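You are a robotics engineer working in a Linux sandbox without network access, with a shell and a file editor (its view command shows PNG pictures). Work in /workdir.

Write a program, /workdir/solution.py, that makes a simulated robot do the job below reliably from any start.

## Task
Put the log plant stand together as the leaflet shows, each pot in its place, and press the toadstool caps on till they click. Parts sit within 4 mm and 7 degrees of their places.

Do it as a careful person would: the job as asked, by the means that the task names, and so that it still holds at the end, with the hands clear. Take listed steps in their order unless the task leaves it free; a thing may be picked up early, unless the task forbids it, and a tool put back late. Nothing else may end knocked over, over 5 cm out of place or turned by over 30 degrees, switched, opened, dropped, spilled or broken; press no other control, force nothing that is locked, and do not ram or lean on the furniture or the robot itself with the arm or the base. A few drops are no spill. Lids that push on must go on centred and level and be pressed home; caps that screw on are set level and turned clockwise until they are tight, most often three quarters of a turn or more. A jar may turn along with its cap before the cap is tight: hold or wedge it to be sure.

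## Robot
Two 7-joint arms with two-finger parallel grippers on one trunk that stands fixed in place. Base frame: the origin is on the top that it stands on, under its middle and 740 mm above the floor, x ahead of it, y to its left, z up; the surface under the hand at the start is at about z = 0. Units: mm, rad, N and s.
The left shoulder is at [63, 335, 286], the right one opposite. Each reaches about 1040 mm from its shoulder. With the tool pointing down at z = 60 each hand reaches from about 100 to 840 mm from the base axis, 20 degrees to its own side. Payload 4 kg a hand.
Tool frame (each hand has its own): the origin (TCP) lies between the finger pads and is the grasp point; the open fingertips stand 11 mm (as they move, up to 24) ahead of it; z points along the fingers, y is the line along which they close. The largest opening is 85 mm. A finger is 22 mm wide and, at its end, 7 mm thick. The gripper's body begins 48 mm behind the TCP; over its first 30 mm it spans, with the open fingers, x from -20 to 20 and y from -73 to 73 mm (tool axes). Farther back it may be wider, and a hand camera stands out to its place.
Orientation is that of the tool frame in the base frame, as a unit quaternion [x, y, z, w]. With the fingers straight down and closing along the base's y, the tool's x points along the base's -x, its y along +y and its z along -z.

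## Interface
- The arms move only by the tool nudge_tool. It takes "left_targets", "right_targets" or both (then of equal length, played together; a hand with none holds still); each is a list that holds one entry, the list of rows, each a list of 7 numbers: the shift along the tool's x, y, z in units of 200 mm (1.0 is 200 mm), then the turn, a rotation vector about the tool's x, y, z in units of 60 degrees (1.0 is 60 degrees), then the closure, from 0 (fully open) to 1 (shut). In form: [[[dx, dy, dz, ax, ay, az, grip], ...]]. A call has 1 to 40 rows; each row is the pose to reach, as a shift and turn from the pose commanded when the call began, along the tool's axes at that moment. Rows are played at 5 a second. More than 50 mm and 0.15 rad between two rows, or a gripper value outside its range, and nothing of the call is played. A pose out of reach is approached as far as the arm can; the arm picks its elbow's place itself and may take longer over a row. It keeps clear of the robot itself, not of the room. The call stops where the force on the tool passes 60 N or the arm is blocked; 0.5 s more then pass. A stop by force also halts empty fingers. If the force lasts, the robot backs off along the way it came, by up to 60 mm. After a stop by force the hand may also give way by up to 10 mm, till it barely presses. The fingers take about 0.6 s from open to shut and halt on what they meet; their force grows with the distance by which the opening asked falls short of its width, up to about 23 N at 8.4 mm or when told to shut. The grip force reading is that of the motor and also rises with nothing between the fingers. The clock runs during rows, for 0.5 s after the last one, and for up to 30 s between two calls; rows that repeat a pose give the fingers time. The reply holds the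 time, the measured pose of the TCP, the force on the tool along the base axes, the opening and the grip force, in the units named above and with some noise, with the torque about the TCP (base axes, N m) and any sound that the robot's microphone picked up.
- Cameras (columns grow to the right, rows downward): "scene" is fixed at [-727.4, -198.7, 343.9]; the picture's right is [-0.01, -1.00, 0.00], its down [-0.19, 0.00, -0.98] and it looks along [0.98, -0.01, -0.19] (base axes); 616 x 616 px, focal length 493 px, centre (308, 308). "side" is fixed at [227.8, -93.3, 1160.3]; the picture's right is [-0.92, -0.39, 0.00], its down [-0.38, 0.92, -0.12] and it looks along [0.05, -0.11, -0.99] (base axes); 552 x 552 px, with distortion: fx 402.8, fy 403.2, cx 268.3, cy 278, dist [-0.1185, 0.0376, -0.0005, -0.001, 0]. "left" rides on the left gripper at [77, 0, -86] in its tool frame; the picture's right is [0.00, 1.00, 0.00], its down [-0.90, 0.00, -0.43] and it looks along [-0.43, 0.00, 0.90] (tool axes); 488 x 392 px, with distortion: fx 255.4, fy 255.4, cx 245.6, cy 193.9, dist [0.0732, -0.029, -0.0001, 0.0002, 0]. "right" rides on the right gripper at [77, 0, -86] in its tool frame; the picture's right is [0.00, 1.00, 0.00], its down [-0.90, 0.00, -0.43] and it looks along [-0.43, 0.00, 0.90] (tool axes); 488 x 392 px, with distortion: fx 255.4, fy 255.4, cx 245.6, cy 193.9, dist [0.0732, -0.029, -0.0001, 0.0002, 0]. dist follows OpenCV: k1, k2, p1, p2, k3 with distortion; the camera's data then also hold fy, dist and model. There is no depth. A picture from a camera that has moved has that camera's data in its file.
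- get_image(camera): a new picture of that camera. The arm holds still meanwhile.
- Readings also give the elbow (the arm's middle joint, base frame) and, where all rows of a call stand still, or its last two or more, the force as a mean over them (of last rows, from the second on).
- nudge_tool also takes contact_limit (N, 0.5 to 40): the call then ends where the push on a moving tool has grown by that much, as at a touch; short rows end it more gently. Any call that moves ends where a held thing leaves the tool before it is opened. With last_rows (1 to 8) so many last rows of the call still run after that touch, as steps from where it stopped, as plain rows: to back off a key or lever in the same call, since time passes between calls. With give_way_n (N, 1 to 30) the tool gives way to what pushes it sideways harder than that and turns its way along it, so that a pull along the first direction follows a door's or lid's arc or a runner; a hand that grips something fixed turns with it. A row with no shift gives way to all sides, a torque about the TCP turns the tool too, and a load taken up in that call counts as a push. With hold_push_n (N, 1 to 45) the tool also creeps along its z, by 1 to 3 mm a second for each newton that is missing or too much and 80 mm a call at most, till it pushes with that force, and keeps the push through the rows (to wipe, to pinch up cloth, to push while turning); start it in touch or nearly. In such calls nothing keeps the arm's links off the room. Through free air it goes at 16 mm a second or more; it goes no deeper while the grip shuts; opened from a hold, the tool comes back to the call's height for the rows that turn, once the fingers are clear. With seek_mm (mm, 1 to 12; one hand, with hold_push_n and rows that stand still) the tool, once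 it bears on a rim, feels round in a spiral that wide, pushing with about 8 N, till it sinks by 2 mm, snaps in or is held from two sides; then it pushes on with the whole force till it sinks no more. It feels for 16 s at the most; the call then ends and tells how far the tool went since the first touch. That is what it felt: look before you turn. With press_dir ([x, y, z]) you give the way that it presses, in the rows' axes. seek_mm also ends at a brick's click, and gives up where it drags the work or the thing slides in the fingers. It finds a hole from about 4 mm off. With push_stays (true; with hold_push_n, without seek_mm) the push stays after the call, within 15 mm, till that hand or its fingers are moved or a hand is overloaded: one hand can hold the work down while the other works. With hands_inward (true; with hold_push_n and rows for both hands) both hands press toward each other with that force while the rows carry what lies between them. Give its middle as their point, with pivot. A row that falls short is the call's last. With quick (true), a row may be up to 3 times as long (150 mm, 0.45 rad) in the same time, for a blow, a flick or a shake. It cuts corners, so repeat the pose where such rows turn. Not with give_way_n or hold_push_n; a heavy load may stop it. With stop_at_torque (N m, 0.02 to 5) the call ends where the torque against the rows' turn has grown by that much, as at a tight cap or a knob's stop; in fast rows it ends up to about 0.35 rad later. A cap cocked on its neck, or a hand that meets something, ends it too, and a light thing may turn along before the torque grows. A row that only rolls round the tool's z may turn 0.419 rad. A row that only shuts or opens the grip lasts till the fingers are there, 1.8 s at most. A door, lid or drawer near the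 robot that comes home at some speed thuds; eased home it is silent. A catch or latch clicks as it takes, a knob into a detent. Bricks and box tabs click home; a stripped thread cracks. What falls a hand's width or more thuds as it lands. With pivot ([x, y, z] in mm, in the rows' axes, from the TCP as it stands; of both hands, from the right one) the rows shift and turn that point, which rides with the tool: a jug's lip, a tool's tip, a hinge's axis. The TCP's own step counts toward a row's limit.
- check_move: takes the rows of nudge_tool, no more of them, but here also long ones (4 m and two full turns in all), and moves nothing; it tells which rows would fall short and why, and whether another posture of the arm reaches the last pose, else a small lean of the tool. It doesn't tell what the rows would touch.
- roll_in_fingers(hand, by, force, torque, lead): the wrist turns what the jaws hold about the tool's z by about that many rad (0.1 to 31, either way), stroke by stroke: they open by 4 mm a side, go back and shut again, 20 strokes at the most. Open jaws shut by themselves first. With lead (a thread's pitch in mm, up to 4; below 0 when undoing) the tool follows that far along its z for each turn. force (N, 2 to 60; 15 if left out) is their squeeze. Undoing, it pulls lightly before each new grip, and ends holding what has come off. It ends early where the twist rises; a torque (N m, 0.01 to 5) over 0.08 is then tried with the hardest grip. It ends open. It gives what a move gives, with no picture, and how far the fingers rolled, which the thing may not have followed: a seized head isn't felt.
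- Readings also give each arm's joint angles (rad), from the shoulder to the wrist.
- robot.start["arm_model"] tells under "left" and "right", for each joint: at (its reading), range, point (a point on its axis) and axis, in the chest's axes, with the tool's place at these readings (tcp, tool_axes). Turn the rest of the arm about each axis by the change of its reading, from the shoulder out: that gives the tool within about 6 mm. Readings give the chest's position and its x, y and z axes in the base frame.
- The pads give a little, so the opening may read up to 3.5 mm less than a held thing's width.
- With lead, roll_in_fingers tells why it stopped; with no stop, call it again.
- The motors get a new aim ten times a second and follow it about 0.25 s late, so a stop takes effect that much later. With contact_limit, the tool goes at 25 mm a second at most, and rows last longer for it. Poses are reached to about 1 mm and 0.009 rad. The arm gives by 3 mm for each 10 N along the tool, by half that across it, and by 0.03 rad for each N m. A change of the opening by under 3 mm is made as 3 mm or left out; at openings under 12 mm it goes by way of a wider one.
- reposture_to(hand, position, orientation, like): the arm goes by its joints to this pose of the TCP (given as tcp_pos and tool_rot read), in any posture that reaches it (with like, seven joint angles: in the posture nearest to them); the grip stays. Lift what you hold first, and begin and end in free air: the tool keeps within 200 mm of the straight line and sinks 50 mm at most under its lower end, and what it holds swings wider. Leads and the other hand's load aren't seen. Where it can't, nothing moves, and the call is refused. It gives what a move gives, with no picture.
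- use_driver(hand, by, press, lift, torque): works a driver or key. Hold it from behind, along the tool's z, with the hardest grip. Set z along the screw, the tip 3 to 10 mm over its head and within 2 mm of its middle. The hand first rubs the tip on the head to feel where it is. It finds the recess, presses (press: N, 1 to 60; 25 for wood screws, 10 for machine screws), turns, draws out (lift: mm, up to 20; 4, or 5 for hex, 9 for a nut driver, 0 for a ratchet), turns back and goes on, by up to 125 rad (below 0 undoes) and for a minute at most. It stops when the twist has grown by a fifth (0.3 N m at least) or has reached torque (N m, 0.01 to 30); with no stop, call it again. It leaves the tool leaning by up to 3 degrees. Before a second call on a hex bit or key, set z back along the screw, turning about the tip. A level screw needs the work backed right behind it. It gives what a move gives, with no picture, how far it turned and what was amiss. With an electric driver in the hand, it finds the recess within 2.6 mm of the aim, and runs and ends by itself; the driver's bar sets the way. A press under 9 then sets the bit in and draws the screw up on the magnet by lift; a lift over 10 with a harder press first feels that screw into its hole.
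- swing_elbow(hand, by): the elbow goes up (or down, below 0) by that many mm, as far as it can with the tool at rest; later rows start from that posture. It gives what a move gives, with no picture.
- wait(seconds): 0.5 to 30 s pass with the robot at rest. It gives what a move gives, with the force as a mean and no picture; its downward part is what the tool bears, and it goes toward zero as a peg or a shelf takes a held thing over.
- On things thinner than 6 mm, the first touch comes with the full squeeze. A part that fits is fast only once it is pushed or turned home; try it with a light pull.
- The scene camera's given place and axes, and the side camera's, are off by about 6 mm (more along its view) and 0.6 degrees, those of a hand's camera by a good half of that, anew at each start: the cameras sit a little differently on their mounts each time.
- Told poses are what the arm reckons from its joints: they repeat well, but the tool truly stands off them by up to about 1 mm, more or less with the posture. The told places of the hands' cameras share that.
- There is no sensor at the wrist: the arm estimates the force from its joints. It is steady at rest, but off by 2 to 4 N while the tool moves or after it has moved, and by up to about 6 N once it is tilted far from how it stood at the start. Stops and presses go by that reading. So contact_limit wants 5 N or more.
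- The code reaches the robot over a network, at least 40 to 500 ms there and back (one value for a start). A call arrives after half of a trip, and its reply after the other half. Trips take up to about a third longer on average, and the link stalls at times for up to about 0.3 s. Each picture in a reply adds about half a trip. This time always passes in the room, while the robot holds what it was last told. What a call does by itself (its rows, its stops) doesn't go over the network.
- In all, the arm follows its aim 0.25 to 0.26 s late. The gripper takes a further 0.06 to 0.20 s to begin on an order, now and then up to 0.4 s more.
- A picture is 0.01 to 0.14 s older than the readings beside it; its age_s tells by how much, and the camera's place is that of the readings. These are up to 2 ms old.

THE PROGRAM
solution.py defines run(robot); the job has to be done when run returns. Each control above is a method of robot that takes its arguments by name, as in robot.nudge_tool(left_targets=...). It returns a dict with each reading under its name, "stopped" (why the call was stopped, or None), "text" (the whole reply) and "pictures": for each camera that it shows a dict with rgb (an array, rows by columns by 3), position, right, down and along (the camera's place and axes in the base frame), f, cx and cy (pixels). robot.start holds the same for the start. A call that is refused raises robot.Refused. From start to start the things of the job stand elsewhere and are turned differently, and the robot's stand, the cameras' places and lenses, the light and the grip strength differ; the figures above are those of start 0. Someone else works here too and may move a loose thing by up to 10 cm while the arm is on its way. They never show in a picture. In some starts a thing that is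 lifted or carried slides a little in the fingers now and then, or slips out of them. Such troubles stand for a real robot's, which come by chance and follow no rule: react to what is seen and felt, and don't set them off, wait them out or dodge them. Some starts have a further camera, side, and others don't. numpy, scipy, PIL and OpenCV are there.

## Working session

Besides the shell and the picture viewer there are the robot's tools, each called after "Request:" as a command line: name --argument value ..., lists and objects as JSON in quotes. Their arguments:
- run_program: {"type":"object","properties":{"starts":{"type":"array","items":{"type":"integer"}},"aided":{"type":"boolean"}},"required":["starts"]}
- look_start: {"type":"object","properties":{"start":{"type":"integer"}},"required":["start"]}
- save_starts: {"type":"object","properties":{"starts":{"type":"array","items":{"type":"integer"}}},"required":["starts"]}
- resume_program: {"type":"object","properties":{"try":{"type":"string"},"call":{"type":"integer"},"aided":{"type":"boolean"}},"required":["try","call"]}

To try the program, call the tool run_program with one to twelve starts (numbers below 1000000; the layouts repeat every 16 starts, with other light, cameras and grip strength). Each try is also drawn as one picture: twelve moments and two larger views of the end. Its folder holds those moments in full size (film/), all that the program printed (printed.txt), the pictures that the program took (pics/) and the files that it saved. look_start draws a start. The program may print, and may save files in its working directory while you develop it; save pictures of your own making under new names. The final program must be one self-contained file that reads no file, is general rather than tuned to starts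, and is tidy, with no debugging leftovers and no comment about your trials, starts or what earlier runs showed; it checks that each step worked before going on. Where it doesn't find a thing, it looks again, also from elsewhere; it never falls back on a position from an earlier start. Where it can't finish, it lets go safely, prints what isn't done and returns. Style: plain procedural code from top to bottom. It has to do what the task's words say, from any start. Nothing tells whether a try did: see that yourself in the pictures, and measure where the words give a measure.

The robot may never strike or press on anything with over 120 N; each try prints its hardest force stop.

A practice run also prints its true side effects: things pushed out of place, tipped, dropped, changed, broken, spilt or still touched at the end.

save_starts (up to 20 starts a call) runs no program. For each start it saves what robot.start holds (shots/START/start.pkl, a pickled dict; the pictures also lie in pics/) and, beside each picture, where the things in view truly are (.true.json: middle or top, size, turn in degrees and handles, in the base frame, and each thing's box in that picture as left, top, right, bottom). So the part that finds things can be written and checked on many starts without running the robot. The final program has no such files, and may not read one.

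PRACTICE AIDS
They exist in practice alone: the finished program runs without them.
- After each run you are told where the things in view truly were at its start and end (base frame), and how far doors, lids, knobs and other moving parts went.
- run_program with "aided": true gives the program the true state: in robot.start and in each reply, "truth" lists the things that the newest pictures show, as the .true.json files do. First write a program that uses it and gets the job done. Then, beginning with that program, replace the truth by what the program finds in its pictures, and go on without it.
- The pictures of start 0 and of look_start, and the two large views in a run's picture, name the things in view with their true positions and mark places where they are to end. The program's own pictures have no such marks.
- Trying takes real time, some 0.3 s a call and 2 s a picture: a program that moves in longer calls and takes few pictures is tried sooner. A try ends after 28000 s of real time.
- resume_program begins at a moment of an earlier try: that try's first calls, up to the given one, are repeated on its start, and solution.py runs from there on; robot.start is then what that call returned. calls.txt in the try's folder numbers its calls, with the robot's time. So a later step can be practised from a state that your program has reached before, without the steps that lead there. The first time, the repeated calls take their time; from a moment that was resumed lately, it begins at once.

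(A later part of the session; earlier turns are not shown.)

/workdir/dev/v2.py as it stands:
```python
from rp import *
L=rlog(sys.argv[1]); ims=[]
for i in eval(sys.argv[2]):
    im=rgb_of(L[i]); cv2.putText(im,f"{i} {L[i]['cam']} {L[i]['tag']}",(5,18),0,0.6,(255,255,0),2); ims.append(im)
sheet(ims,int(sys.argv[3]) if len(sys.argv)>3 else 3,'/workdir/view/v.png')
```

```bash
cd /workdir; grep -v "^    [0-9]* repos\|^$\|least_seen\|^  way 0\|^    fit \|^      " runs/018_start69/printed.txt | awk '/fetch 10/{f=1} f' | cut -c1-190 | head -260
```

```text
>> fetch 10 ('blue pot', 'short', 81) pic 277
  plan_grips 1134 cpu 0.5
    1005 nudge l 1954.6 [226.0, -133.4, 252.5] F [0.2, 1.4, 1.2] gap 57.8 0.1    
  way 1134 ('left', 'tilt', 15, 'cost', 5.0, 'lift', 90) cpu 0.0
    best moved [0.7 2.6 0. ] blue pot mid [ 528. -309.   25.] tilt 0 e1.19 c0.31 s1.0 err [ 0.2  0.9 -0. ] tilt 0
    1011 nudge l 1967.2 [525.4, -306.2, 86.4] F [-0.2, 0.9, 0.1] gap 57.8 0.1    
    best moved [-0.   0.1  0. ] blue pot mid [ 528. -309.   25.] tilt 0 e1.16 c0.38 s1.0 err [ 0.2  1.  -0. ] tilt 0
    1013 nudge l 1970.3 [524.9, -306.1, 46.8] F [0.7, 0.8, 1.0] gap 57.8 0.0  {'contact_limit': 10}  
    best moved [-0.   0.1  0. ] blue pot mid [ 528. -309.   25.] tilt 0 e1.11 c0.40 s1.0 err [ 0.2  1.1 -0. ] tilt 0
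    1015 nudge l 1972.8 [524.8, -306.1, 46.7] F [0.5, 0.6, 1.0] gap 43.7 28.9    
    1017 nudge l 1974.9 [524.9, -305.5, 135.7] F [-0.5, 0.3, -1.6] gap 43.7 28.5    
>> seat 10 left pic 281
    1021 nudge l 1985.3 [525.2, -306.1, 137.2] F [0.2, 1.0, -0.6] gap 43.7 28.9    
INJECT blue pot [ 535. -315.  120.] lean 25.0
    1022 nudge l 1986.7 [525.2, -306.3, 137.0] F [0.1, 0.9, -0.2] gap 84.7 0.1   ['heard: thud'] 
    1023 nudge l 1988.4 [525.1, -306.4, 136.8] F [0.1, 1.0, -0.1] gap 0.0 22.6    
Setback: injected drop of the blue pot
>> recover pic 281
    1024 wait r 1991.2 [-297.3, -199.8, 379.7] F [0.5, -1.8, -1.0] gap 71.8 0.0  {'seconds': 2}  
>> take_stock pic 281
>> look_round pic 281
  slab [ 222.82 -190.5    -0.81] err [ 0.8 -0.5 -1.6] n [86 65 76] sh [0.36 0.49 0.87] cpu 0.0
  is_seated False cap mid [ 145. -145.   73.] tilt 0 err [1.3 2.6 0. ] tilt 0
  is_seated False stalk mid [ 145. -145.   49.] tilt 0 err [1.3 2.6 0. ] tilt 0
  is_seated True cap mid [ 239. -271.   73.] tilt 0 err [-3.  -0.4  0. ] tilt 0
  is_seated True saucer mid [ 187. -217.   78.] tilt 0 err [-0.7  0.7  0. ] tilt 0
  is_seated True saucer mid [ 278. -204.  113.] tilt 0 err [-1.  -2.3  0. ] tilt 0
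  is_seated True saucer mid [ 219. -131.  148.] tilt 0 err [1.3 0.7 0. ] tilt 0
>> survey pic 284
  candidates 18 cpu 0.5 
  candidates fallen 18 cpu 1.5 
  FOUND cpu 2.5 missing ['stalk', 'cap'] visited [] hunches [[136.0, -140.0, 56.0], [136.0, -143.0, 48.0]]
>> look_round pic 299
  candidates fallen 21 cpu 1.6
  candidates 21 cpu 0.1
  FOUND cpu 1.7 missing ['stalk', 'cap'] visited [[ 136. -140.   56.]] hunches []
>> look_round pic 302
  candidates fallen 24 cpu 1.9
  candidates 24 cpu 0.1
  FOUND cpu 2.0 missing ['stalk', 'cap'] visited [[-366.    6.   15.]] hunches []
>> look_round pic 305
  candidates fallen 25 cpu 1.8
  candidates 25 cpu 0.1
  FOUND cpu 1.9 missing ['stalk', 'cap'] visited [[ 845. -434.   15.]] hunches []
>> look_round pic 306
  candidates fallen 25 cpu 1.8 
    best moved [3.3 6.6 8.8] cap mid [ 145. -152.   64.] tilt 36 e0.77 c0.54 s3.0 err [ 1.2 -4.5 -9.3] tilt 0
  candidates 25 cpu 0.1
  FOUND cpu 2.2 missing ['stalk'] visited [[ 78. 411.  15.]] hunches [] 
>> look_round pic 306
  candidates fallen 27 cpu 0.9
  candidates 27 cpu 0.1
  FOUND cpu 0.9 missing ['stalk'] visited [[ 550. -775.   15.]] hunches [] 
>> look_round pic 308
  candidates fallen 30 cpu 0.9
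  candidates 30 cpu 0.1
  FOUND cpu 1.1 missing ['stalk'] visited [[ 548. -308.   15.]] hunches [] 
>> look_round pic 311
  candidates fallen 31 cpu 0.8
  candidates 31 cpu 0.1
  FOUND cpu 1.0 missing ['stalk'] visited [[185. 305.  15.]] hunches [] 
>> look_round pic 312
  candidates fallen 34 cpu 0.8
  candidates 34 cpu 0.1
  FOUND cpu 0.9 missing ['stalk'] visited [[ 208. -225.   15.]] hunches [] 
>> look_round pic 315
  candidates fallen 37 cpu 1.3
  candidates 37 cpu 0.1
  FOUND cpu 1.4 missing ['stalk'] visited [[-28. 474.  15.]] hunches [] 
>> take_stock pic 318
>> look_round pic 318
  slab [ 223.08 -191.79   -0.79] err [ 1.1 -1.8 -0. ] n [76 81 70] sh [0.92 0.89 0.34] cpu 0.0
  is_seated True cap mid [ 242. -272.   73.] tilt 0 err [-0.5 -1.2  0. ] tilt 0
  is_seated True saucer mid [ 188. -220.   78.] tilt 0 err [ 0.4 -1.6  0. ] tilt 0
  is_seated True saucer mid [ 279. -204.  113.] tilt 0 err [-0.4 -2.   0. ] tilt 0
  is_seated True saucer mid [ 218. -133.  148.] tilt 0 err [-0.1 -0.7  0. ] tilt 0
>> survey pic 321
  candidates 18 cpu 0.5 
  candidates fallen 18 cpu 1.5 
  FOUND cpu 2.6 missing ['stalk', 'cap'] visited [] hunches [[145.0, -150.0, 42.0]]
>> look_round pic 336
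  candidates fallen 21 cpu 2.0
  candidates 21 cpu 0.1
  FOUND cpu 2.1 missing ['stalk', 'cap'] visited [[ 145. -150.   42.]] hunches []
>> look_round pic 339
  candidates fallen 24 cpu 2.3
  candidates 24 cpu 0.1
  FOUND cpu 2.4 missing ['stalk', 'cap'] visited [[-366.  133.   15.]] hunches []
>> look_round pic 342
  candidates fallen 26 cpu 2.1
  candidates 26 cpu 0.1
  FOUND cpu 2.2 missing ['stalk', 'cap'] visited [[ 824. -456.   15.]] hunches []
>> look_round pic 344
  candidates fallen 28 cpu 2.6
  candidates 28 cpu 0.2
  FOUND cpu 2.8 missing ['stalk', 'cap'] visited [[-111.    7.   15.]] hunches []
>> look_round pic 346
  candidates fallen 31 cpu 2.4
  candidates 31 cpu 0.2
  FOUND cpu 2.5 missing ['stalk', 'cap'] visited [[ 402. -839.   15.]] hunches []
>> look_round pic 349
  candidates fallen 32 cpu 2.5
  candidates 32 cpu 0.2
  FOUND cpu 2.7 missing ['stalk', 'cap'] visited [[ 57. 432.  15.]] hunches []
>> look_round pic 350
  candidates fallen 35 cpu 2.3
  candidates 35 cpu 0.2
  FOUND cpu 2.5 missing ['stalk', 'cap'] visited [[ 548. -308.   15.]] hunches []
>> look_round pic 353
  candidates fallen 38 cpu 2.4 
    best moved [ 0.1 -0.6  0.8] cap mid [ 142. -154.   55.] tilt 8 e0.40 c0.31 s3.0 err [ -1.9  -5.7 -18.2] tilt 0
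    best moved [ 0.2 -0.2  0.5] cap mid [ 138. -145.   49.] tilt 87 e0.28 c0.31 s2.9 err [ -5.5   2.9 -24. ] tilt 0
  candidates 38 cpu 0.2
  FOUND cpu 6.1 missing ['stalk', 'cap'] visited [[ 208. -225.   15.]] hunches []
>> look_round pic 356
  candidates fallen 41 cpu 2.5 
    best moved [-0.1  0.1  0. ] cap mid [ 141. -152.   52.] tilt 5 e0.35 c0.23 s3.0 err [ -2.8  -4.1 -21.1] tilt 0
    best moved [ 0.1 -0.   0.4] cap mid [ 138. -145.   48.] tilt 86 e0.28 c0.30 s2.9 err [ -5.6   3.  -24.5] tilt 0
  candidates 41 cpu 0.2
  FOUND cpu 6.1 missing ['stalk', 'cap'] visited [[ 698. -583.   15.]] hunches []
>> take_stock pic 359
>> look_round pic 359
  slab [ 222.12 -192.48   -0.8 ] err [ 0.1 -2.5 -0.6] n [87 65 91] sh [0.83 0.74 0.58] cpu 0.0
  is_seated True cap mid [ 240. -273.   73.] tilt 0 err [-2.3 -2.1  0. ] tilt 0
  is_seated True saucer mid [ 187. -220.   78.] tilt 0 err [-0.9 -1.9  0. ] tilt 0
  is_seated True saucer mid [ 277. -205.  113.] tilt 0 err [-1.5 -3.3  0. ] tilt 0
  is_seated True saucer mid [ 218. -133.  148.] tilt 0 err [-0.4 -1.4  0. ] tilt 0
>> survey pic 362
  candidates 19 cpu 0.6 
  candidates fallen 19 cpu 1.6 
  FOUND cpu 2.7 missing ['stalk', 'cap'] visited [] hunches [[137.0, -144.0, 47.0], [140.0, -152.0, 42.0]]
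>> look_round pic 378
  candidates fallen 22 cpu 1.9 
    best moved [ 0.8 -0.7  4.1] cap mid [ 142. -157.   50.] tilt 86 e0.44 c0.42 s3.0 err [ -2.1  -9.  -23.4] tilt 0
  candidates 22 cpu 0.1
  FOUND cpu 3.7 missing ['stalk', 'cap'] visited [[ 137. -144.   47.]] hunches []
>> look_round pic 381
  candidates fallen 24 cpu 1.9 
    best moved [7.  5.1 3.5] cap mid [ 148. -152.   49.] tilt 79 e0.44 c0.44 s3.0 err [  3.7  -3.7 -24.3] tilt 0
  candidates 24 cpu 0.1
  FOUND cpu 3.7 missing ['stalk', 'cap'] visited [[ 824. -456.   15.]] hunches []
>> look_round pic 383
  candidates fallen 27 cpu 1.9 
    best moved [ 1. -1.  3.] cap mid [ 142. -157.   49.] tilt 87 e0.44 c0.40 s3.0 err [ -2.1  -9.4 -24.3] tilt 0
  candidates 27 cpu 0.1
  FOUND cpu 3.8 missing ['stalk', 'cap'] visited [[-430.  112.   15.]] hunches []
>> look_round pic 386
  candidates fallen 30 cpu 2.0 
    best moved [6.5 5.7 4.4] cap mid [ 148. -151.   49.] tilt 81 e0.42 c0.42 s3.0 err [  3.9  -2.6 -24.1] tilt 0
  candidates 30 cpu 0.2
  FOUND cpu 3.8 missing ['stalk', 'cap'] visited [[ 444. -839.   15.]] hunches []
>> look_round pic 389
  candidates fallen 32 cpu 2.0 
    best moved [-2.3  1.5  3.4] cap mid [ 140. -154.   48.] tilt 82 e0.40 c0.42 s3.0 err [ -4.4  -6.2 -25.3] tilt 0
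  candidates 32 cpu 0.2
  FOUND cpu 3.8 missing ['stalk', 'cap'] visited [[ 14. 474.  15.]] hunches []
>> look_round pic 391
  candidates fallen 35 cpu 2.1 
    best moved [ 9.5  5.9 -0.1] cap mid [ 148. -150.   49.] tilt 79 e0.55 c0.45 s2.7 err [  3.6  -2.3 -24.1] tilt 0
    best moved [2.7 0.5 1. ] cap mid [ 140. -154.   49.] tilt 79 e0.48 c0.45 s2.8 err [ -4.2  -6.5 -24.3] tilt 0
  candidates 35 cpu 0.2
  FOUND cpu 5.8 missing ['stalk', 'cap'] visited [[ 208. -225.   15.]] hunches []
>> look_round pic 394
  candidates fallen 38 cpu 2.1 
    best moved [10.1  4.8  1.8] cap mid [ 147. -150.   49.] tilt 79 e0.56 c0.45 s2.7 err [  3.5  -2.2 -23.7] tilt 0
  candidates 38 cpu 0.2
  FOUND cpu 3.9 missing ['stalk', 'cap'] visited [[ 548. -308.   15.]] hunches []
>> look_round pic 397
  candidates fallen 41 cpu 2.3 
    best moved [0. 0. 0.] cap mid [ 138. -156.   49.] tilt 6 e0.49 c0.35 s2.7 err [ -5.9  -8.2 -23.8] tilt 0
    best moved [10.3  4.3  0.9] cap mid [ 147. -151.   48.] tilt 80 e0.47 c0.46 s2.7 err [  3.2  -2.8 -24.5] tilt 0
  candidates 41 cpu 0.2
  FOUND cpu 6.1 missing ['stalk', 'cap'] visited [[-387.  -58.   15.]] hunches []
>> look_round pic 400
  candidates fallen 43 cpu 2.2 
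    best moved [ 0.1 -0.5  0. ] cap mid [ 138. -156.   50.] tilt 5 e0.53 c0.36 s2.7 err [ -6.1  -8.1 -22.7] tilt 0
  candidates 43 cpu 0.2
  FOUND cpu 4.1 missing ['stalk', 'cap'] visited [[-111.    7.   15.]] hunches []
>> fetch 10 ('blue pot', 'short', 81) pic 402
  plan_grips 2276 cpu 0.7
    1530 nudge r 3130.8 [528.5, -323.3, 180.7] F [-0.7, -0.5, -1.5] gap 58.1 0.0    
  way 2276 ('right', 'tilt', -15, 'cost', 7.2, 'lift', 90) cpu 0.0
    best moved [-0.3  2.9  0. ] blue pot mid [ 552. -326.   25.] tilt 0 e0.99 c0.36 s1.0 err [ 0.6  1.1 -0. ] tilt 0
    1533 nudge r 3135.4 [547.4, -326.7, 85.7] F [0.3, -2.5, 0.6] gap 58.1 0.0    
    best moved [0.7 0.2 0. ] blue pot mid [ 552. -326.   25.] tilt 0 e0.98 c0.46 s1.0 err [ 1.3  1.3 -0. ] tilt 0
    1535 nudge r 3138.4 [547.9, -326.6, 46.9] F [-0.1, -1.1, 1.0] gap 58.1 0.1  {'contact_limit': 10}  
    best moved [-0.1  0.3  0. ] blue pot mid [ 552. -325.   25.] tilt 0 e1.01 c0.48 s1.0 err [ 1.2  1.6 -0. ] tilt 0
    1537 nudge r 3141.0 [548.1, -326.4, 47.2] F [-0.4, -1.3, 0.9] gap 43.7 29.0    
    1539 nudge r 3143.1 [548.1, -326.2, 136.6] F [0.5, -1.5, -1.8] gap 43.7 28.5    
>> seat 10 right pic 406
REFUSED 1541 reposture_to it found no way there; nothing moved [0.65 0.25 0.51 2.17 1.01 0.21 0.67]
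REFUSED 1542 reposture_to it found no way there; nothing moved [0.68 0.18 0.36 2.18 0.78 0.46 0.54]
REFUSED 1543 reposture_to it found no way there; nothing moved [0.68 0.18 0.36 2.18 0.78 0.46 0.54]
  way 87 ('right', 'tilt', -15, 'cost', 3.3, 'lift', 90) cpu 0.4
  slab [ 222.55 -192.92   -0.8 ] err [ 0.5 -2.9 -0.9] n [22] sh [0.77] cpu 0.0
    1551 nudge r 3165.6 [188.8, -215.7, 150.6] F [2.3, -1.7, -0.8] gap 43.7 28.3    
  slab [ 222.75 -193.95   -0.8 ] err [ 0.7 -3.9 -0.9] n [7] sh [0.57] cpu 0.0
    1553 nudge r 3167.2 [189.0, -215.5, 150.8] F [1.6, -1.7, -1.4] gap 43.7 28.9    
    1554 nudge r 3169.5 [189.5, -214.8, 128.1] F [1.0, -1.5, 0.4] gap 43.7 28.7  {'contact_limit': 6}  STOP stopped in row 7 (right hand): contact
    1555 nudge r 3171.2 [189.6, -214.8, 128.1] F [2.6, -1.4, 2.7] gap 43.7 28.6  {'contact_limit': 14}  STOP stopped in row 3 (right hand): contact
    1557 nudge r 3173.2 [189.7, -214.8, 128.0] F [2.7, -1.3, 1.1] gap 57.8 0.2    
    1558 nudge r 3174.7 [188.8, -215.4, 217.6] F [1.7, -1.2, -1.3] gap 57.8 0.1    
  slab [ 221.95 -193.83   -0.8 ] err [-0.1 -3.8 -1. ] n [24] sh [0.71] cpu 0.0
  is_seated True blue pot mid [ 187. -221.  106.] tilt 0 err [-2.3 -5.   0. ] tilt 0
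>> fetch 11 ('white pot', 'medium', 116) pic 410
  plan_grips 1088 cpu 0.3
  way 1088 ('right', 'tilt', 15, 'cost', 3.8, 'lift', 90) cpu 0.0
    best moved [-0.8  0.3  0. ] white pot mid [ 630. -291.   25.] tilt 0 e0.73 c0.23 s1.0 err [-0.3 -1.3 -0. ] tilt 0
    1564 nudge r 3184.4 [626.0, -292.6, 86.1] F [-1.0, -0.3, -0.2] gap 57.8 0.1    
    best moved [-0.3 -1.2  0. ] white pot mid [ 629. -292.   25.] tilt 0 e0.79 c0.22 s1.0 err [-0.6 -2.4 -0. ] tilt 0
    1566 nudge r 3187.5 [625.2, -293.6, 46.4] F [0.3, -0.3, 0.7] gap 57.8 0.1  {'contact_limit': 10}  
    best moved [-0.4  0.4  0. ] white pot mid [ 629. -292.   25.] tilt 0 e0.86 c0.27 s1.0 err [-1. -2. -0.] tilt 0
    1568 nudge r 3190.1 [625.2, -293.4, 46.7] F [0.2, 0.7, 1.5] gap 44.1 28.3    
    1570 nudge r 3192.2 [625.8, -292.8, 137.7] F [-1.6, -0.2, -1.9] gap 44.1 28.7    
>> seat 11 right pic 414
  way 348 ('right', 'tilt', 15, 'cost', 1.1, 'lift', 90) cpu 0.0
  slab [ 220.63 -191.28   -0.8 ] err [-1.4 -1.3 -0.9] n [59] sh [0.42] cpu 0.0
  search_flat [ 227.31 -197.09   -0.77] 23.87 cpu 0.0
  slab [ 220.86 -191.15   -0.79] err [-1.1 -1.1 -0.3] n [60] sh [0.38] cpu 0.0
Setback: the slab is not where it was
>> recover pic 415
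    1576 wait r 3206.3 [280.0, -209.5, 252.3] F [2.2, -1.6, -0.4] gap 44.1 28.6  {'seconds': 2}  
>> take_stock pic 415
>> look_round pic 415
REFUSED 1584 reposture_to it found no way there; nothing moved [ 1.6  -0.25  1.93  1.95  1.54  0.01  2.54]
Setback: the part left the right hand
>> recover pic 416
    1587 wait r 3231.9 [583.8, -532.1, 386.0] F [1.6, -1.5, -0.9] gap 0.0 23.6  {'seconds': 2}  
>> take_stock pic 416
>> look_round pic 416
  slab [ 221.98 -191.12   -0.81] err [-0.  -1.1 -1.1] n [51 76 50] sh [0.84 0.59 0.76] cpu 0.0
  is_seated True cap mid [ 239. -272.   73.] tilt 0 err [-3.2 -0.9  0. ] tilt 0
  is_seated True blue pot mid [ 187. -218.  106.] tilt 0 err [-2.3 -2.2  0. ] tilt 0
  is_seated True saucer mid [ 277. -204.  113.] tilt 0 err [-1.8 -2.4  0. ] tilt 0
  is_seated True saucer mid [ 218. -132.  148.] tilt 0 err [-0.  0.  0.] tilt 0
>> survey pic 419
  candidates 18 cpu 0.3 
  candidates fallen 18 cpu 1.9 
  FOUND cpu 2.4 missing ['stalk', 'cap', 'white pot'] visited [] hunches [[142.0, -154.0, 43.0], [141.0, -155.0, 37.0], [137.0, -153.0, 47.0]]
>> look_round pic 434
  candidates fallen 21 cpu 2.5 
  candidates 21 cpu 0.2
  FOUND cpu 2.7 missing ['stalk', 'cap', 'white pot'] visited [[ 142. -154.   43.]] hunches [[435.0, -728.0, 21.0]]
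>> look_round pic 437
  candidates fallen 24 cpu 2.7 
    best moved [-0.1 -0.5  0.7] white pot mid [ 437. -732.   22.] tilt 79 e0.68 c0.17 s3.0 err [-0.2  0.3  0.8] tilt 78
  candidates 24 cpu 0.1
  FOUND cpu 3.4 missing ['stalk', 'cap'] visited [[ 435. -728.   21.]] hunches [] 
>> look_round pic 440
  candidates fallen 27 cpu 1.5
  candidates 27 cpu 0.1
  FOUND cpu 1.6 missing ['stalk', 'cap'] visited [[-260.  197.   15.]] hunches [] 
>> look_round pic 443
  candidates fallen 29 cpu 1.5
  candidates 29 cpu 0.1
  FOUND cpu 1.6 missing ['stalk', 'cap'] visited [[ 867. -413.   15.]] hunches [] 
>> look_round pic 445
  candidates fallen 32 cpu 1.5
  candidates 32 cpu 0.2
  FOUND cpu 1.7 missing ['stalk', 'cap'] visited [[-153.    7.   15.]] hunches [] 
```

```bash
cd /workdir; grep -n -A26 ">> take_stock pic 281" runs/018_start69/printed.txt | cut -c1-200; grep -n -A3 "strains" runs/018_start69/printed.txt | cut -c1-250 | head; cd dev; python v2.py 018_start69 "[281,282,283,318,319,320]" 3
```

```text
1600:>> take_stock pic 281
1601->> look_round pic 281
1602-    1025 repos r 1994.3 [-204.5, -192.1, 309.8] F [-0.1, -2.0, 0.3] gap 71.8 0.1 0.02   
1603-    1026 repos r 1997.0 [-154.0, -213.2, 268.7] F [1.2, -0.3, 1.2] gap 71.8 0.1 0.01   
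1604-    1027 repos r 1999.4 [50.5, -129.9, 302.0] F [-1.7, -0.8, -0.2] gap 71.8 0.0 0.02   
1605-    1028 repos r 2001.8 [221.6, -240.5, 280.5] F [-1.7, 1.9, 1.1] gap 71.8 0.1 0.04   
1606-    1030 repos l 2005.2 [445.2, -151.8, 270.0] F [1.0, -0.1, 0.3] gap 0.0 22.7 0.01   
1607-    1031 repos l 2008.0 [250.0, 1.1, 380.6] F [-0.7, -0.6, 1.1] gap 0.0 22.7 0.07   
1608-    1032 repos r 2010.3 [246.5, -233.8, 280.5] F [-1.3, -0.8, 0.3] gap 71.8 0.1 0.01   
1609-    1034 repos r 2013.5 [304.9, -418.7, 380.0] F [0.2, 0.5, -0.3] gap 71.8 0.1 0.01   
1610-    1035 repos l 2015.7 [247.1, -149.4, 280.3] F [0.3, 1.7, 1.3] gap 0.0 23.2 0.01   
1611-  slab [ 222.82 -190.5    -0.81] err [ 0.8 -0.5 -1.6] n [86 65 76] sh [0.36 0.49 0.87] cpu 0.0
1612-    fit 2 moved [-1.9 -2.3  0. ] cap mid [ 143. -148.   73.] tilt 0 e1.23 c0.50 s2.4 err [-0.6  0.3  0. ] tilt 0
1613-    fit 5 moved [-3.5 -1.7 -2.9] cap mid [ 142. -147.   70.] tilt 4 e1.43 c0.56 s2.5 err [-2.2  0.8 -2.9] tilt 0
1614-  is_seated False cap mid [ 145. -145.   73.] tilt 0 err [1.3 2.6 0. ] tilt 0
1615-    fit 2 moved [-0.2  0.1  0. ] stalk mid [ 145. -145.   49.] tilt 0 e-0.00 c-0.97 s2.0 err [1.1 2.6 0. ] tilt 0
1616-    fit 5 moved [ 0.7 -3.2  0.6] stalk mid [ 146. -149.   50.] tilt 9 e0.12 c-0.92 s2.0 err [ 1.9 -0.6  0.6] tilt 0
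1617-  is_seated False stalk mid [ 145. -145.   49.] tilt 0 err [1.3 2.6 0. ] tilt 0
1618-    fit 2 moved [ 1.3 -0.3  0. ] cap mid [ 240. -272.   73.] tilt 0 e1.12 c0.59 s2.8 err [-1.7 -0.7  0. ] tilt 0
1619-    fit 5 moved [ 1.8  0.3 -2.5] cap mid [ 241. -271.   71.] tilt 6 e1.15 c0.66 s2.7 err [-1.2 -0.1 -2.5] tilt 0
1620-  is_seated True cap mid [ 239. -271.   73.] tilt 0 err [-3.  -0.4  0. ] tilt 0
1621-    fit 2 moved [ 0.2 -0.7  0. ] saucer mid [ 188. -218.   78.] tilt 0 e0.79 c0.85 s2.8 err [-0.5  0.   0. ] tilt 0
1622-    fit 5 moved [-0.9 -1.  -3.5] saucer mid [ 186. -218.   74.] tilt 1 e0.93 c0.88 s2.8 err [-1.6 -0.3 -3.5] tilt 0
1623-  is_seated True saucer mid [ 187. -217.   78.] tilt 0 err [-0.7  0.7  0. ] tilt 0
1624-    fit 2 moved [-0.1  1.2  0. ] saucer mid [ 278. -203.  113.] tilt 0 e0.89 c0.84 s3.0 err [-1.1 -1.1  0. ] tilt 0
1625-    fit 5 moved [ 0.4  1.9 -2.1] saucer mid [ 278. -202.  111.] tilt 0 e1.00 c0.88 s3.0 err [-0.6 -0.4 -2.1] tilt 0
1626-  is_seated True saucer mid [ 278. -204.  113.] tilt 0 err [-1.  -2.3  0. ] tilt 0
78:    strains [1.4 1.5 0.  1.  0.  0.  0.9 1.2 0.  0.8 0.7 0.5 1.6 0.  0.9 0.8 1.  1.4 1.2 1.1] mounts [[-4.8, 6.0, 6.5, 0.7, 0.4, 0.4], [4.4, 3.9, -3.9, 4.9, -2.7, 0.4]]
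79-  candidates 20 cpu 2.4 
80-      medium log mid [  62. -237.   42.] tilt 0 e1.44 c0.80 s3.0 err [-0.1 -0.9 -0. ] tilt 0 
81-      saucer mid [ 355. -344.   11.] tilt 0 e1.24 c0.88 s2.9 err [ 0.2 -2.2 -0. ] tilt 0 
--
120:    strains [1.7 1.8 0.  1.  0.  0.  1.3 1.6 0.  0.3 0.8 0.1 1.8 0.  0.8 1.1 0.4 1.6 1.4 0.8 0.9 1.4 0.8 0.5 1.3 0.7] mounts [[-6.2, 3.9, 6.2, -1.1, 1.5, -0.1], [3.6, 1.7, -4.3, 3.0, -2.2, 0.9]]
121->> fetch 0 ('stalk', 'left', 27) pic 29
122-  way 0 None cpu 0.0
123-  way 0 None cpu 0.0
```

View /workdir/view/v.png

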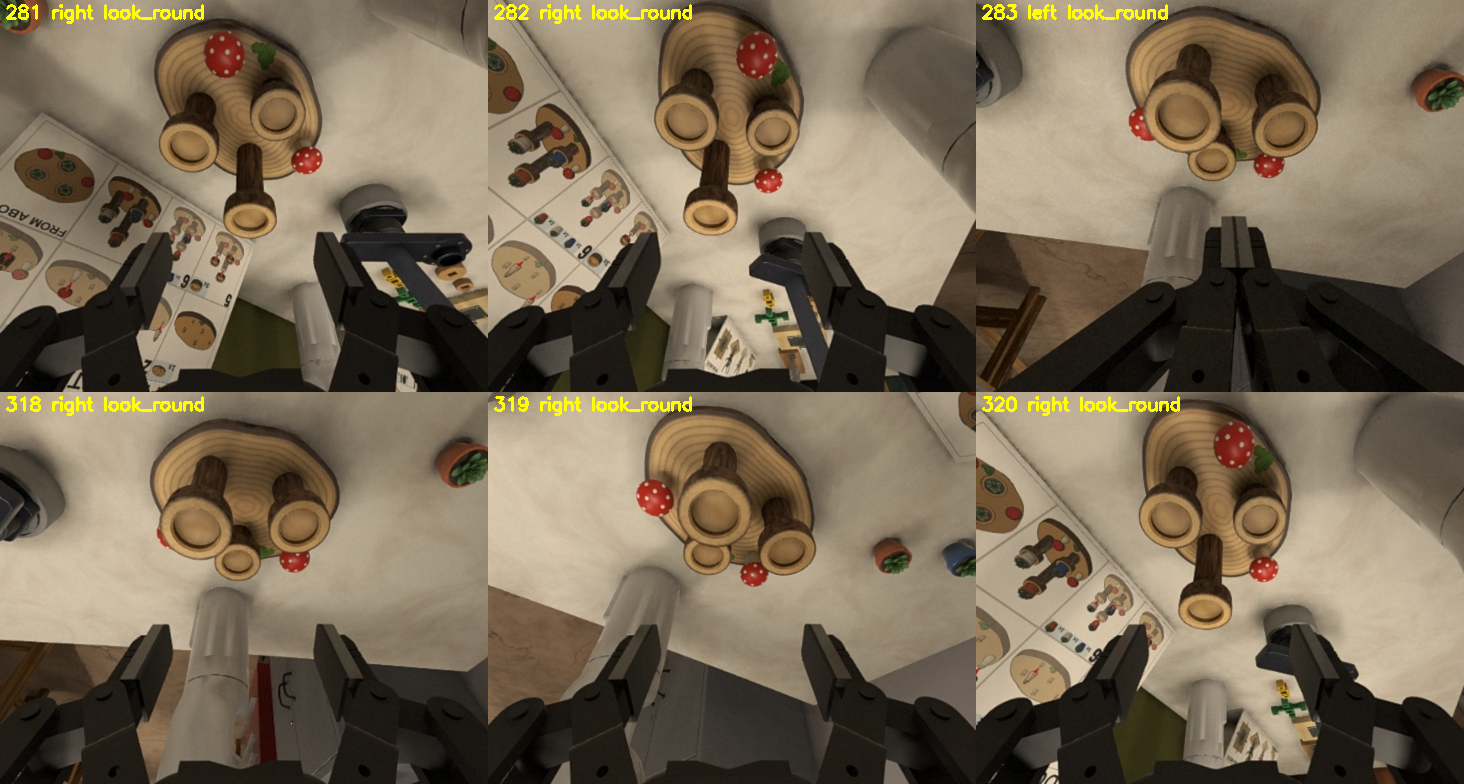

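```bash
cd /workdir/dev; cat > h2.py <<'E'
import re,glob,sys,numpy as np
np.set_printoptions(linewidth=220,suppress=True,precision=1)
for d in sorted(sum([glob.glob(f'/workdir/runs/{r}_start*') for r in sys.argv[1:]],[])):
    n=int(d.split('start')[1]); stage='';E={'seat':[],'take_stock':[],'press':[]}; mounts='';P=[]
    for l in open(d+'/printed.txt'):
        if l.startswith('>> '):
            s=l.split()[1]
            if s in('seat','take_stock','press','get_bearings','fetch','set_down'): stage=s
        m=re.match(r'  slab \[.*?\] err \[(.*?)\] n \[(.*?)\] sh \[(.*?)\]',l)
        if m and stage in E: E[stage].append(np.array(m[1].split(),float))
        if 'mounts' in l: mounts=l.split('mounts')[1].strip()
        m=re.search(r'best moved.*tilt 0 .*s1.0 err \[(.*?)\]',l)
        if m: P.append(np.array(m[1].split(),float))
    f=lambda a:'%2d mean %s max %s'%(len(a),np.mean(a,0),np.abs(a).max(0)) if a else ''
    P=[p for p in P if np.abs(p).max()<8]
    print(d[-11:],'L%2d'%(n%16),'seat',f(E['seat']),'| stock',f(E['take_stock']),'| part rms',np.sqrt(np.mean(np.square(P),0))[:2],mounts)
E
python h2.py 015 016 018
```

```text
015_start32 L 0 seat 38 mean [ 0.2  0.2 -0. ] max [1.1 1.2 1.2] | stock  3 mean [0.5 0.4 0.1] max [0.6 0.6 0.2] | part rms [0.6 0.8] [[1.0, 4.6, -8.5, -0.3, -2.2, -2.0], [-2.3, 2.0, 3.2, 2.2, 0.8, 2.3]]
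015_start33 L 1 seat 41 mean [-0.2 -1.1 -0.2] max [0.9 1.7 0.6] | stock  2 mean [ 0.2 -0.6 -0.3] max [0.2 0.6 0.4] | part rms [0.8 0.9] [[-3.0, 0.5, 1.5, -0.5, 2.5, 0.5], [2.7, 2.8, -3.1, 1.4, 0.7, 1.4]]
015_start34 L 2 seat 39 mean [ 0.2 -1.3  0.2] max [1.4 2.9 1. ] | stock  1 mean [ 0.4 -0.7  0.2] max [0.4 0.7 0.2] | part rms [0.9 1.4] [[-0.8, 3.3, -3.6, -0.8, 1.2, 2.4], [0.3, 3.2, -0.6, -0.5, 0.6, 0.2]]
015_start37 L 5 seat 39 mean [ 0.5 -0.6 -0.1] max [1.6 2.4 0.7] | stock  1 mean [ 0.6 -1.2 -0.5] max [0.6 1.2 0.5] | part rms [0.5 1.2] [[-5.5, 1.2, -6.3, -0.8, -1.4, 1.0], [2.9, -0.6, 7.0, 0.6, -1.4, 0.5]]
015_start38 L 6 seat 36 mean [-0.7 -0.4  0.4] max [1.6 1.3 1.1] | stock  2 mean [-0.2 -0.2  0.5] max [0.3 0.2 0.5] | part rms [0.4 0.7] [[1.6, 1.5, -2.0, 1.8, 0.2, 0.9], [-3.8, 1.4, 0.5, 0.5, -0.3, 0.7]]
015_start41 L 9 seat 39 mean [-0.3 -0.5 -0.7] max [1.1 1.2 1.1] | stock  3 mean [ 0.  -0.8 -0.4] max [0.3 1.  0.6] | part rms [0.7 0.6] [[-1.9, -0.6, -2.8, 0.8, -1.0, 0.7], [0.9, 2.9, 0.5, 0.4, -0.9, -1.7]]
015_start44 L12 seat 39 mean [-0.9 -0.2  0.1] max [2.  0.9 0.6] | stock  1 mean [-0.9 -0.2  0.5] max [0.9 0.2 0.5] | part rms [0.3 0.4] [[-0.7, -4.4, 1.1, 1.1, 3.1, -1.3], [-2.4, -1.0, 0.9, 0.2, 0.4, 0.8]]
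015_start45 L13 seat 39 mean [-0.3  1.  -0.3] max [1.1 2.2 1.5] | stock  1 mean [0.  1.3 0. ] max [0.  1.3 0. ] | part rms [0.5 0.8] [[-1.2, -0.8, -4.8, 1.1, 0.3, 0.7], [-0.1, 1.0, -5.8, -1.4, 1.3, -0.4]]
015_start46 L14 seat 40 mean [-0.2 -0.3 -0. ] max [0.8 1.5 0.9] | stock  4 mean [-0.2 -0.6 -0. ] max [0.4 0.8 0.8] | part rms [0.8 0.7] [[-1.0, 0.7, -8.9, -0.4, -0.4, 1.2], [-2.1, -2.0, 3.7, 1.4, 1.4, -0.2]]
015_start47 L15 seat 50 mean [ 0.5  0.6 -0.3] max [1.7 1.3 0.7] | stock 14 mean [ 0.6  0.6 -0.4] max [1.  0.8 0.8] | part rms [0.8 0.6] [[3.3, 2.6, -4.5, -0.1, 0.6, -0.3], [0.9, -3.2, -2.7, 0.6, -1.3, 0.9]]
016_start49 L 1 seat 39 mean [ 0.4  0.1 -0.2] max [1.3 1.2 0.5] | stock  1 mean [0.3 0.9 0.1] max [0.3 0.9 0.1] | part rms [0.9 0.6] [[-2.9, -0.2, 0.6, 1.3, 1.6, 0.5], [-0.5, 2.4, 0.8, 2.5, 0.1, 0.9]]
016_start51 L 3 seat 39 mean [ 0.  -0.5 -0.3] max [0.9 1.8 0.9] | stock  2 mean [-0.2 -0.7 -0.6] max [0.6 0.8 0.7] | part rms [0.6 0.6] [[3.2, -2.0, -2.0, 1.1, -0.9, 0.9], [3.8, 1.5, 1.2, -0.2, 2.6, -0.1]]
016_start52 L 4 seat 39 mean [ 0.2  0.1 -0.1] max [1.1 1.2 0.7] | stock  1 mean [ 0.1  0.  -0.3] max [0.1 0.  0.3] | part rms [0.6 0.6] [[-1.2, -1.2, -9.0, 1.2, 0.5, 0.0], [0.9, 1.8, -6.1, 2.0, 2.4, -0.8]]
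016_start53 L 5 seat 39 mean [-0.4 -0.5 -0.3] max [1.9 1.7 1.1] | stock  1 mean [ 0.3 -1.4  0. ] max [0.3 1.4 0. ] | part rms [0.9 1. ] [[2.1, -1.1, 1.9, 0.5, 1.8, -0.0], [1.6, 4.5, 6.5, 0.1, -2.0, -0.1]]
016_start54 L 6 seat 39 mean [-0.4 -0.1  0.4] max [1.8 1.7 0.8] | stock  1 mean [-0.4  0.1  0.5] max [0.4 0.1 0.5] | part rms [0.6 0.7] [[-2.2, 0.5, 4.5, 0.3, 1.6, -3.4], [2.8, 1.7, -4.1, -0.4, -0.1, 0.6]]
016_start55 L 7 seat 39 mean [ 0.2 -0.4 -0.3] max [1.5 1.2 0.8] | stock  1 mean [-0.2 -0.7  0.2] max [0.2 0.7 0.2] | part rms [0.5 0.6] [[-4.5, -0.6, 0.2, 0.5, 0.9, -0.0], [-1.6, 2.6, 2.6, 0.6, 2.7, -2.7]]
016_start56 L 8 seat 39 mean [1.7 0.8 0.3] max [2.6 2.  0.6] | stock  2 mean [2.  1.1 0.2] max [2.1 1.3 0.2] | part rms [1.1 1. ] [[3.5, 3.5, 2.0, 0.4, 1.8, 0.1], [0.1, 1.9, -5.6, 1.0, 0.1, -1.4]]
016_start58 L10 seat 39 mean [ 0.1 -0.  -0. ] max [1.2 0.7 0.5] | stock  1 mean [0.  0.2 0.4] max [0.  0.2 0.4] | part rms [0.3 0.5] [[0.1, 1.1, -2.2, -0.8, 0.6, -3.1], [-0.8, 0.1, 7.1, 2.7, 3.1, -0.1]]
016_start59 L11 seat 39 mean [-0.2 -0.6 -0.1] max [1.4 1.7 0.7] | stock  2 mean [ 0.1 -0.5 -0.2] max [0.1 0.5 0.5] | part rms [0.7 0.5] [[1.5, -1.4, -8.2, -0.7, 2.2, -0.2], [-0.4, 0.8, 6.5, 2.4, -0.9, -0.3]]
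016_start63 L15 seat 39 mean [ 0.8 -0.1 -0.5] max [2.  1.2 1. ] | stock  1 mean [ 0.8 -0.4 -0.2] max [0.8 0.4 0.2] | part rms [0.7 0.7] [[-1.3, 1.8, -4.9, -0.1, 1.1, 0.0], [-1.6, -1.3, 4.8, 1.6, -0.7, 2.6]]
018_start64 L 0 seat 39 mean [ 0.8 -0.6 -0.1] max [2.6 1.9 0.7] | stock  4 mean [ 0.7 -0.5 -0.1] max [1.1 0.7 0.3] | part rms [0.6 0.6] [[1.0, 4.8, 4.1, 2.6, 0.5, -1.5], [-1.7, 5.1, 1.4, -1.1, -3.1, 1.1]]
018_start65 L 1 seat 39 mean [-0.1 -0.1 -0.2] max [1.2 1.  0.8] | stock  4 mean [-0.2 -0.2 -0.3] max [0.3 0.5 0.6] | part rms [0.6 0.5] [[0.1, 3.3, -7.2, 1.1, 0.2, 0.8], [-1.5, 1.7, 6.9, -1.3, -1.7, 0.3]]
018_start66 L 2 seat  9 mean [ 0.6 -0.3 -0.3] max [1.  0.7 0.6] | stock 16 mean [ 0.9 -0.2  0.3] max [1.3 0.5 0.7] | part rms [0.5 0.3] [[2.9, -0.8, 0.9, -0.5, 1.3, 0.6], [-0.9, 2.8, 4.3, 1.6, -1.2, 0.4]]
018_start67 L 3 seat 39 mean [ 0.5 -0.4 -0.7] max [1.2 1.3 1.2] | stock 14 mean [ 0.7 -0.5 -0.6] max [0.9 0.8 1. ] | part rms [0.5 0.6] [[-2.1, -0.4, 6.7, -0.7, 2.3, 0.9], [1.6, 5.4, -2.1, 2.5, 0.3, 3.0]]
018_start68 L 4 seat 39 mean [-0.2 -0.5 -0.5] max [0.7 1.  0.7] | stock  4 mean [-0.4 -0.4 -0.3] max [0.5 0.5 0.5] | part rms [0.5 0.5] [[2.4, -0.2, 1.8, -1.5, -0.5, 1.7], [-1.6, 0.3, -0.9, -0.8, 0.1, 0.1]]
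018_start69 L 5 seat 40 mean [ 0.8 -1.7 -0.1] max [2.1 3.9 1. ] | stock 10 mean [ 0.6 -1.8 -0.6] max [1.1 2.5 1.6] | part rms [1.1 1.4] [[-6.2, 3.9, 6.2, -1.1, 1.5, -0.1], [3.6, 1.7, -4.3, 3.0, -2.2, 0.9]]
018_start70 L 6 seat 41 mean [ 0.1 -0.2 -0.2] max [2.6 1.2 1.3] | stock  6 mean [ 0.1 -0.3  0.1] max [0.8 0.7 0.7] | part rms [0.9 1.2] [[4.1, 0.5, -2.4, 0.0, 0.1, 1.2], [4.0, 4.8, -4.5, 3.0, -3.6, -0.6]]
018_start71 L 7 seat 41 mean [ 0.3 -0.5 -0.6] max [1.4 2.2 1.2] | stock  5 mean [ 0.2  0.4 -0.7] max [0.5 1.1 1.1] | part rms [0.9 1. ] [[1.7, 3.6, 0.6, -1.1, -0.1, 1.6], [-1.2, 1.5, 2.1, -0.7, -0.5, 2.2]]
018_start72 L 8 seat 33 mean [ 0.2 -0.   0.2] max [1.5 1.9 0.9] | stock 23 mean [0.1 0.1 0.1] max [0.5 0.6 0.6] | part rms [0.8 0.7] [[0.9, 0.8, -1.2, -2.0, -0.0, 0.3], [-0.3, -1.9, 3.5, 3.0, -2.2, 1.6]]
```

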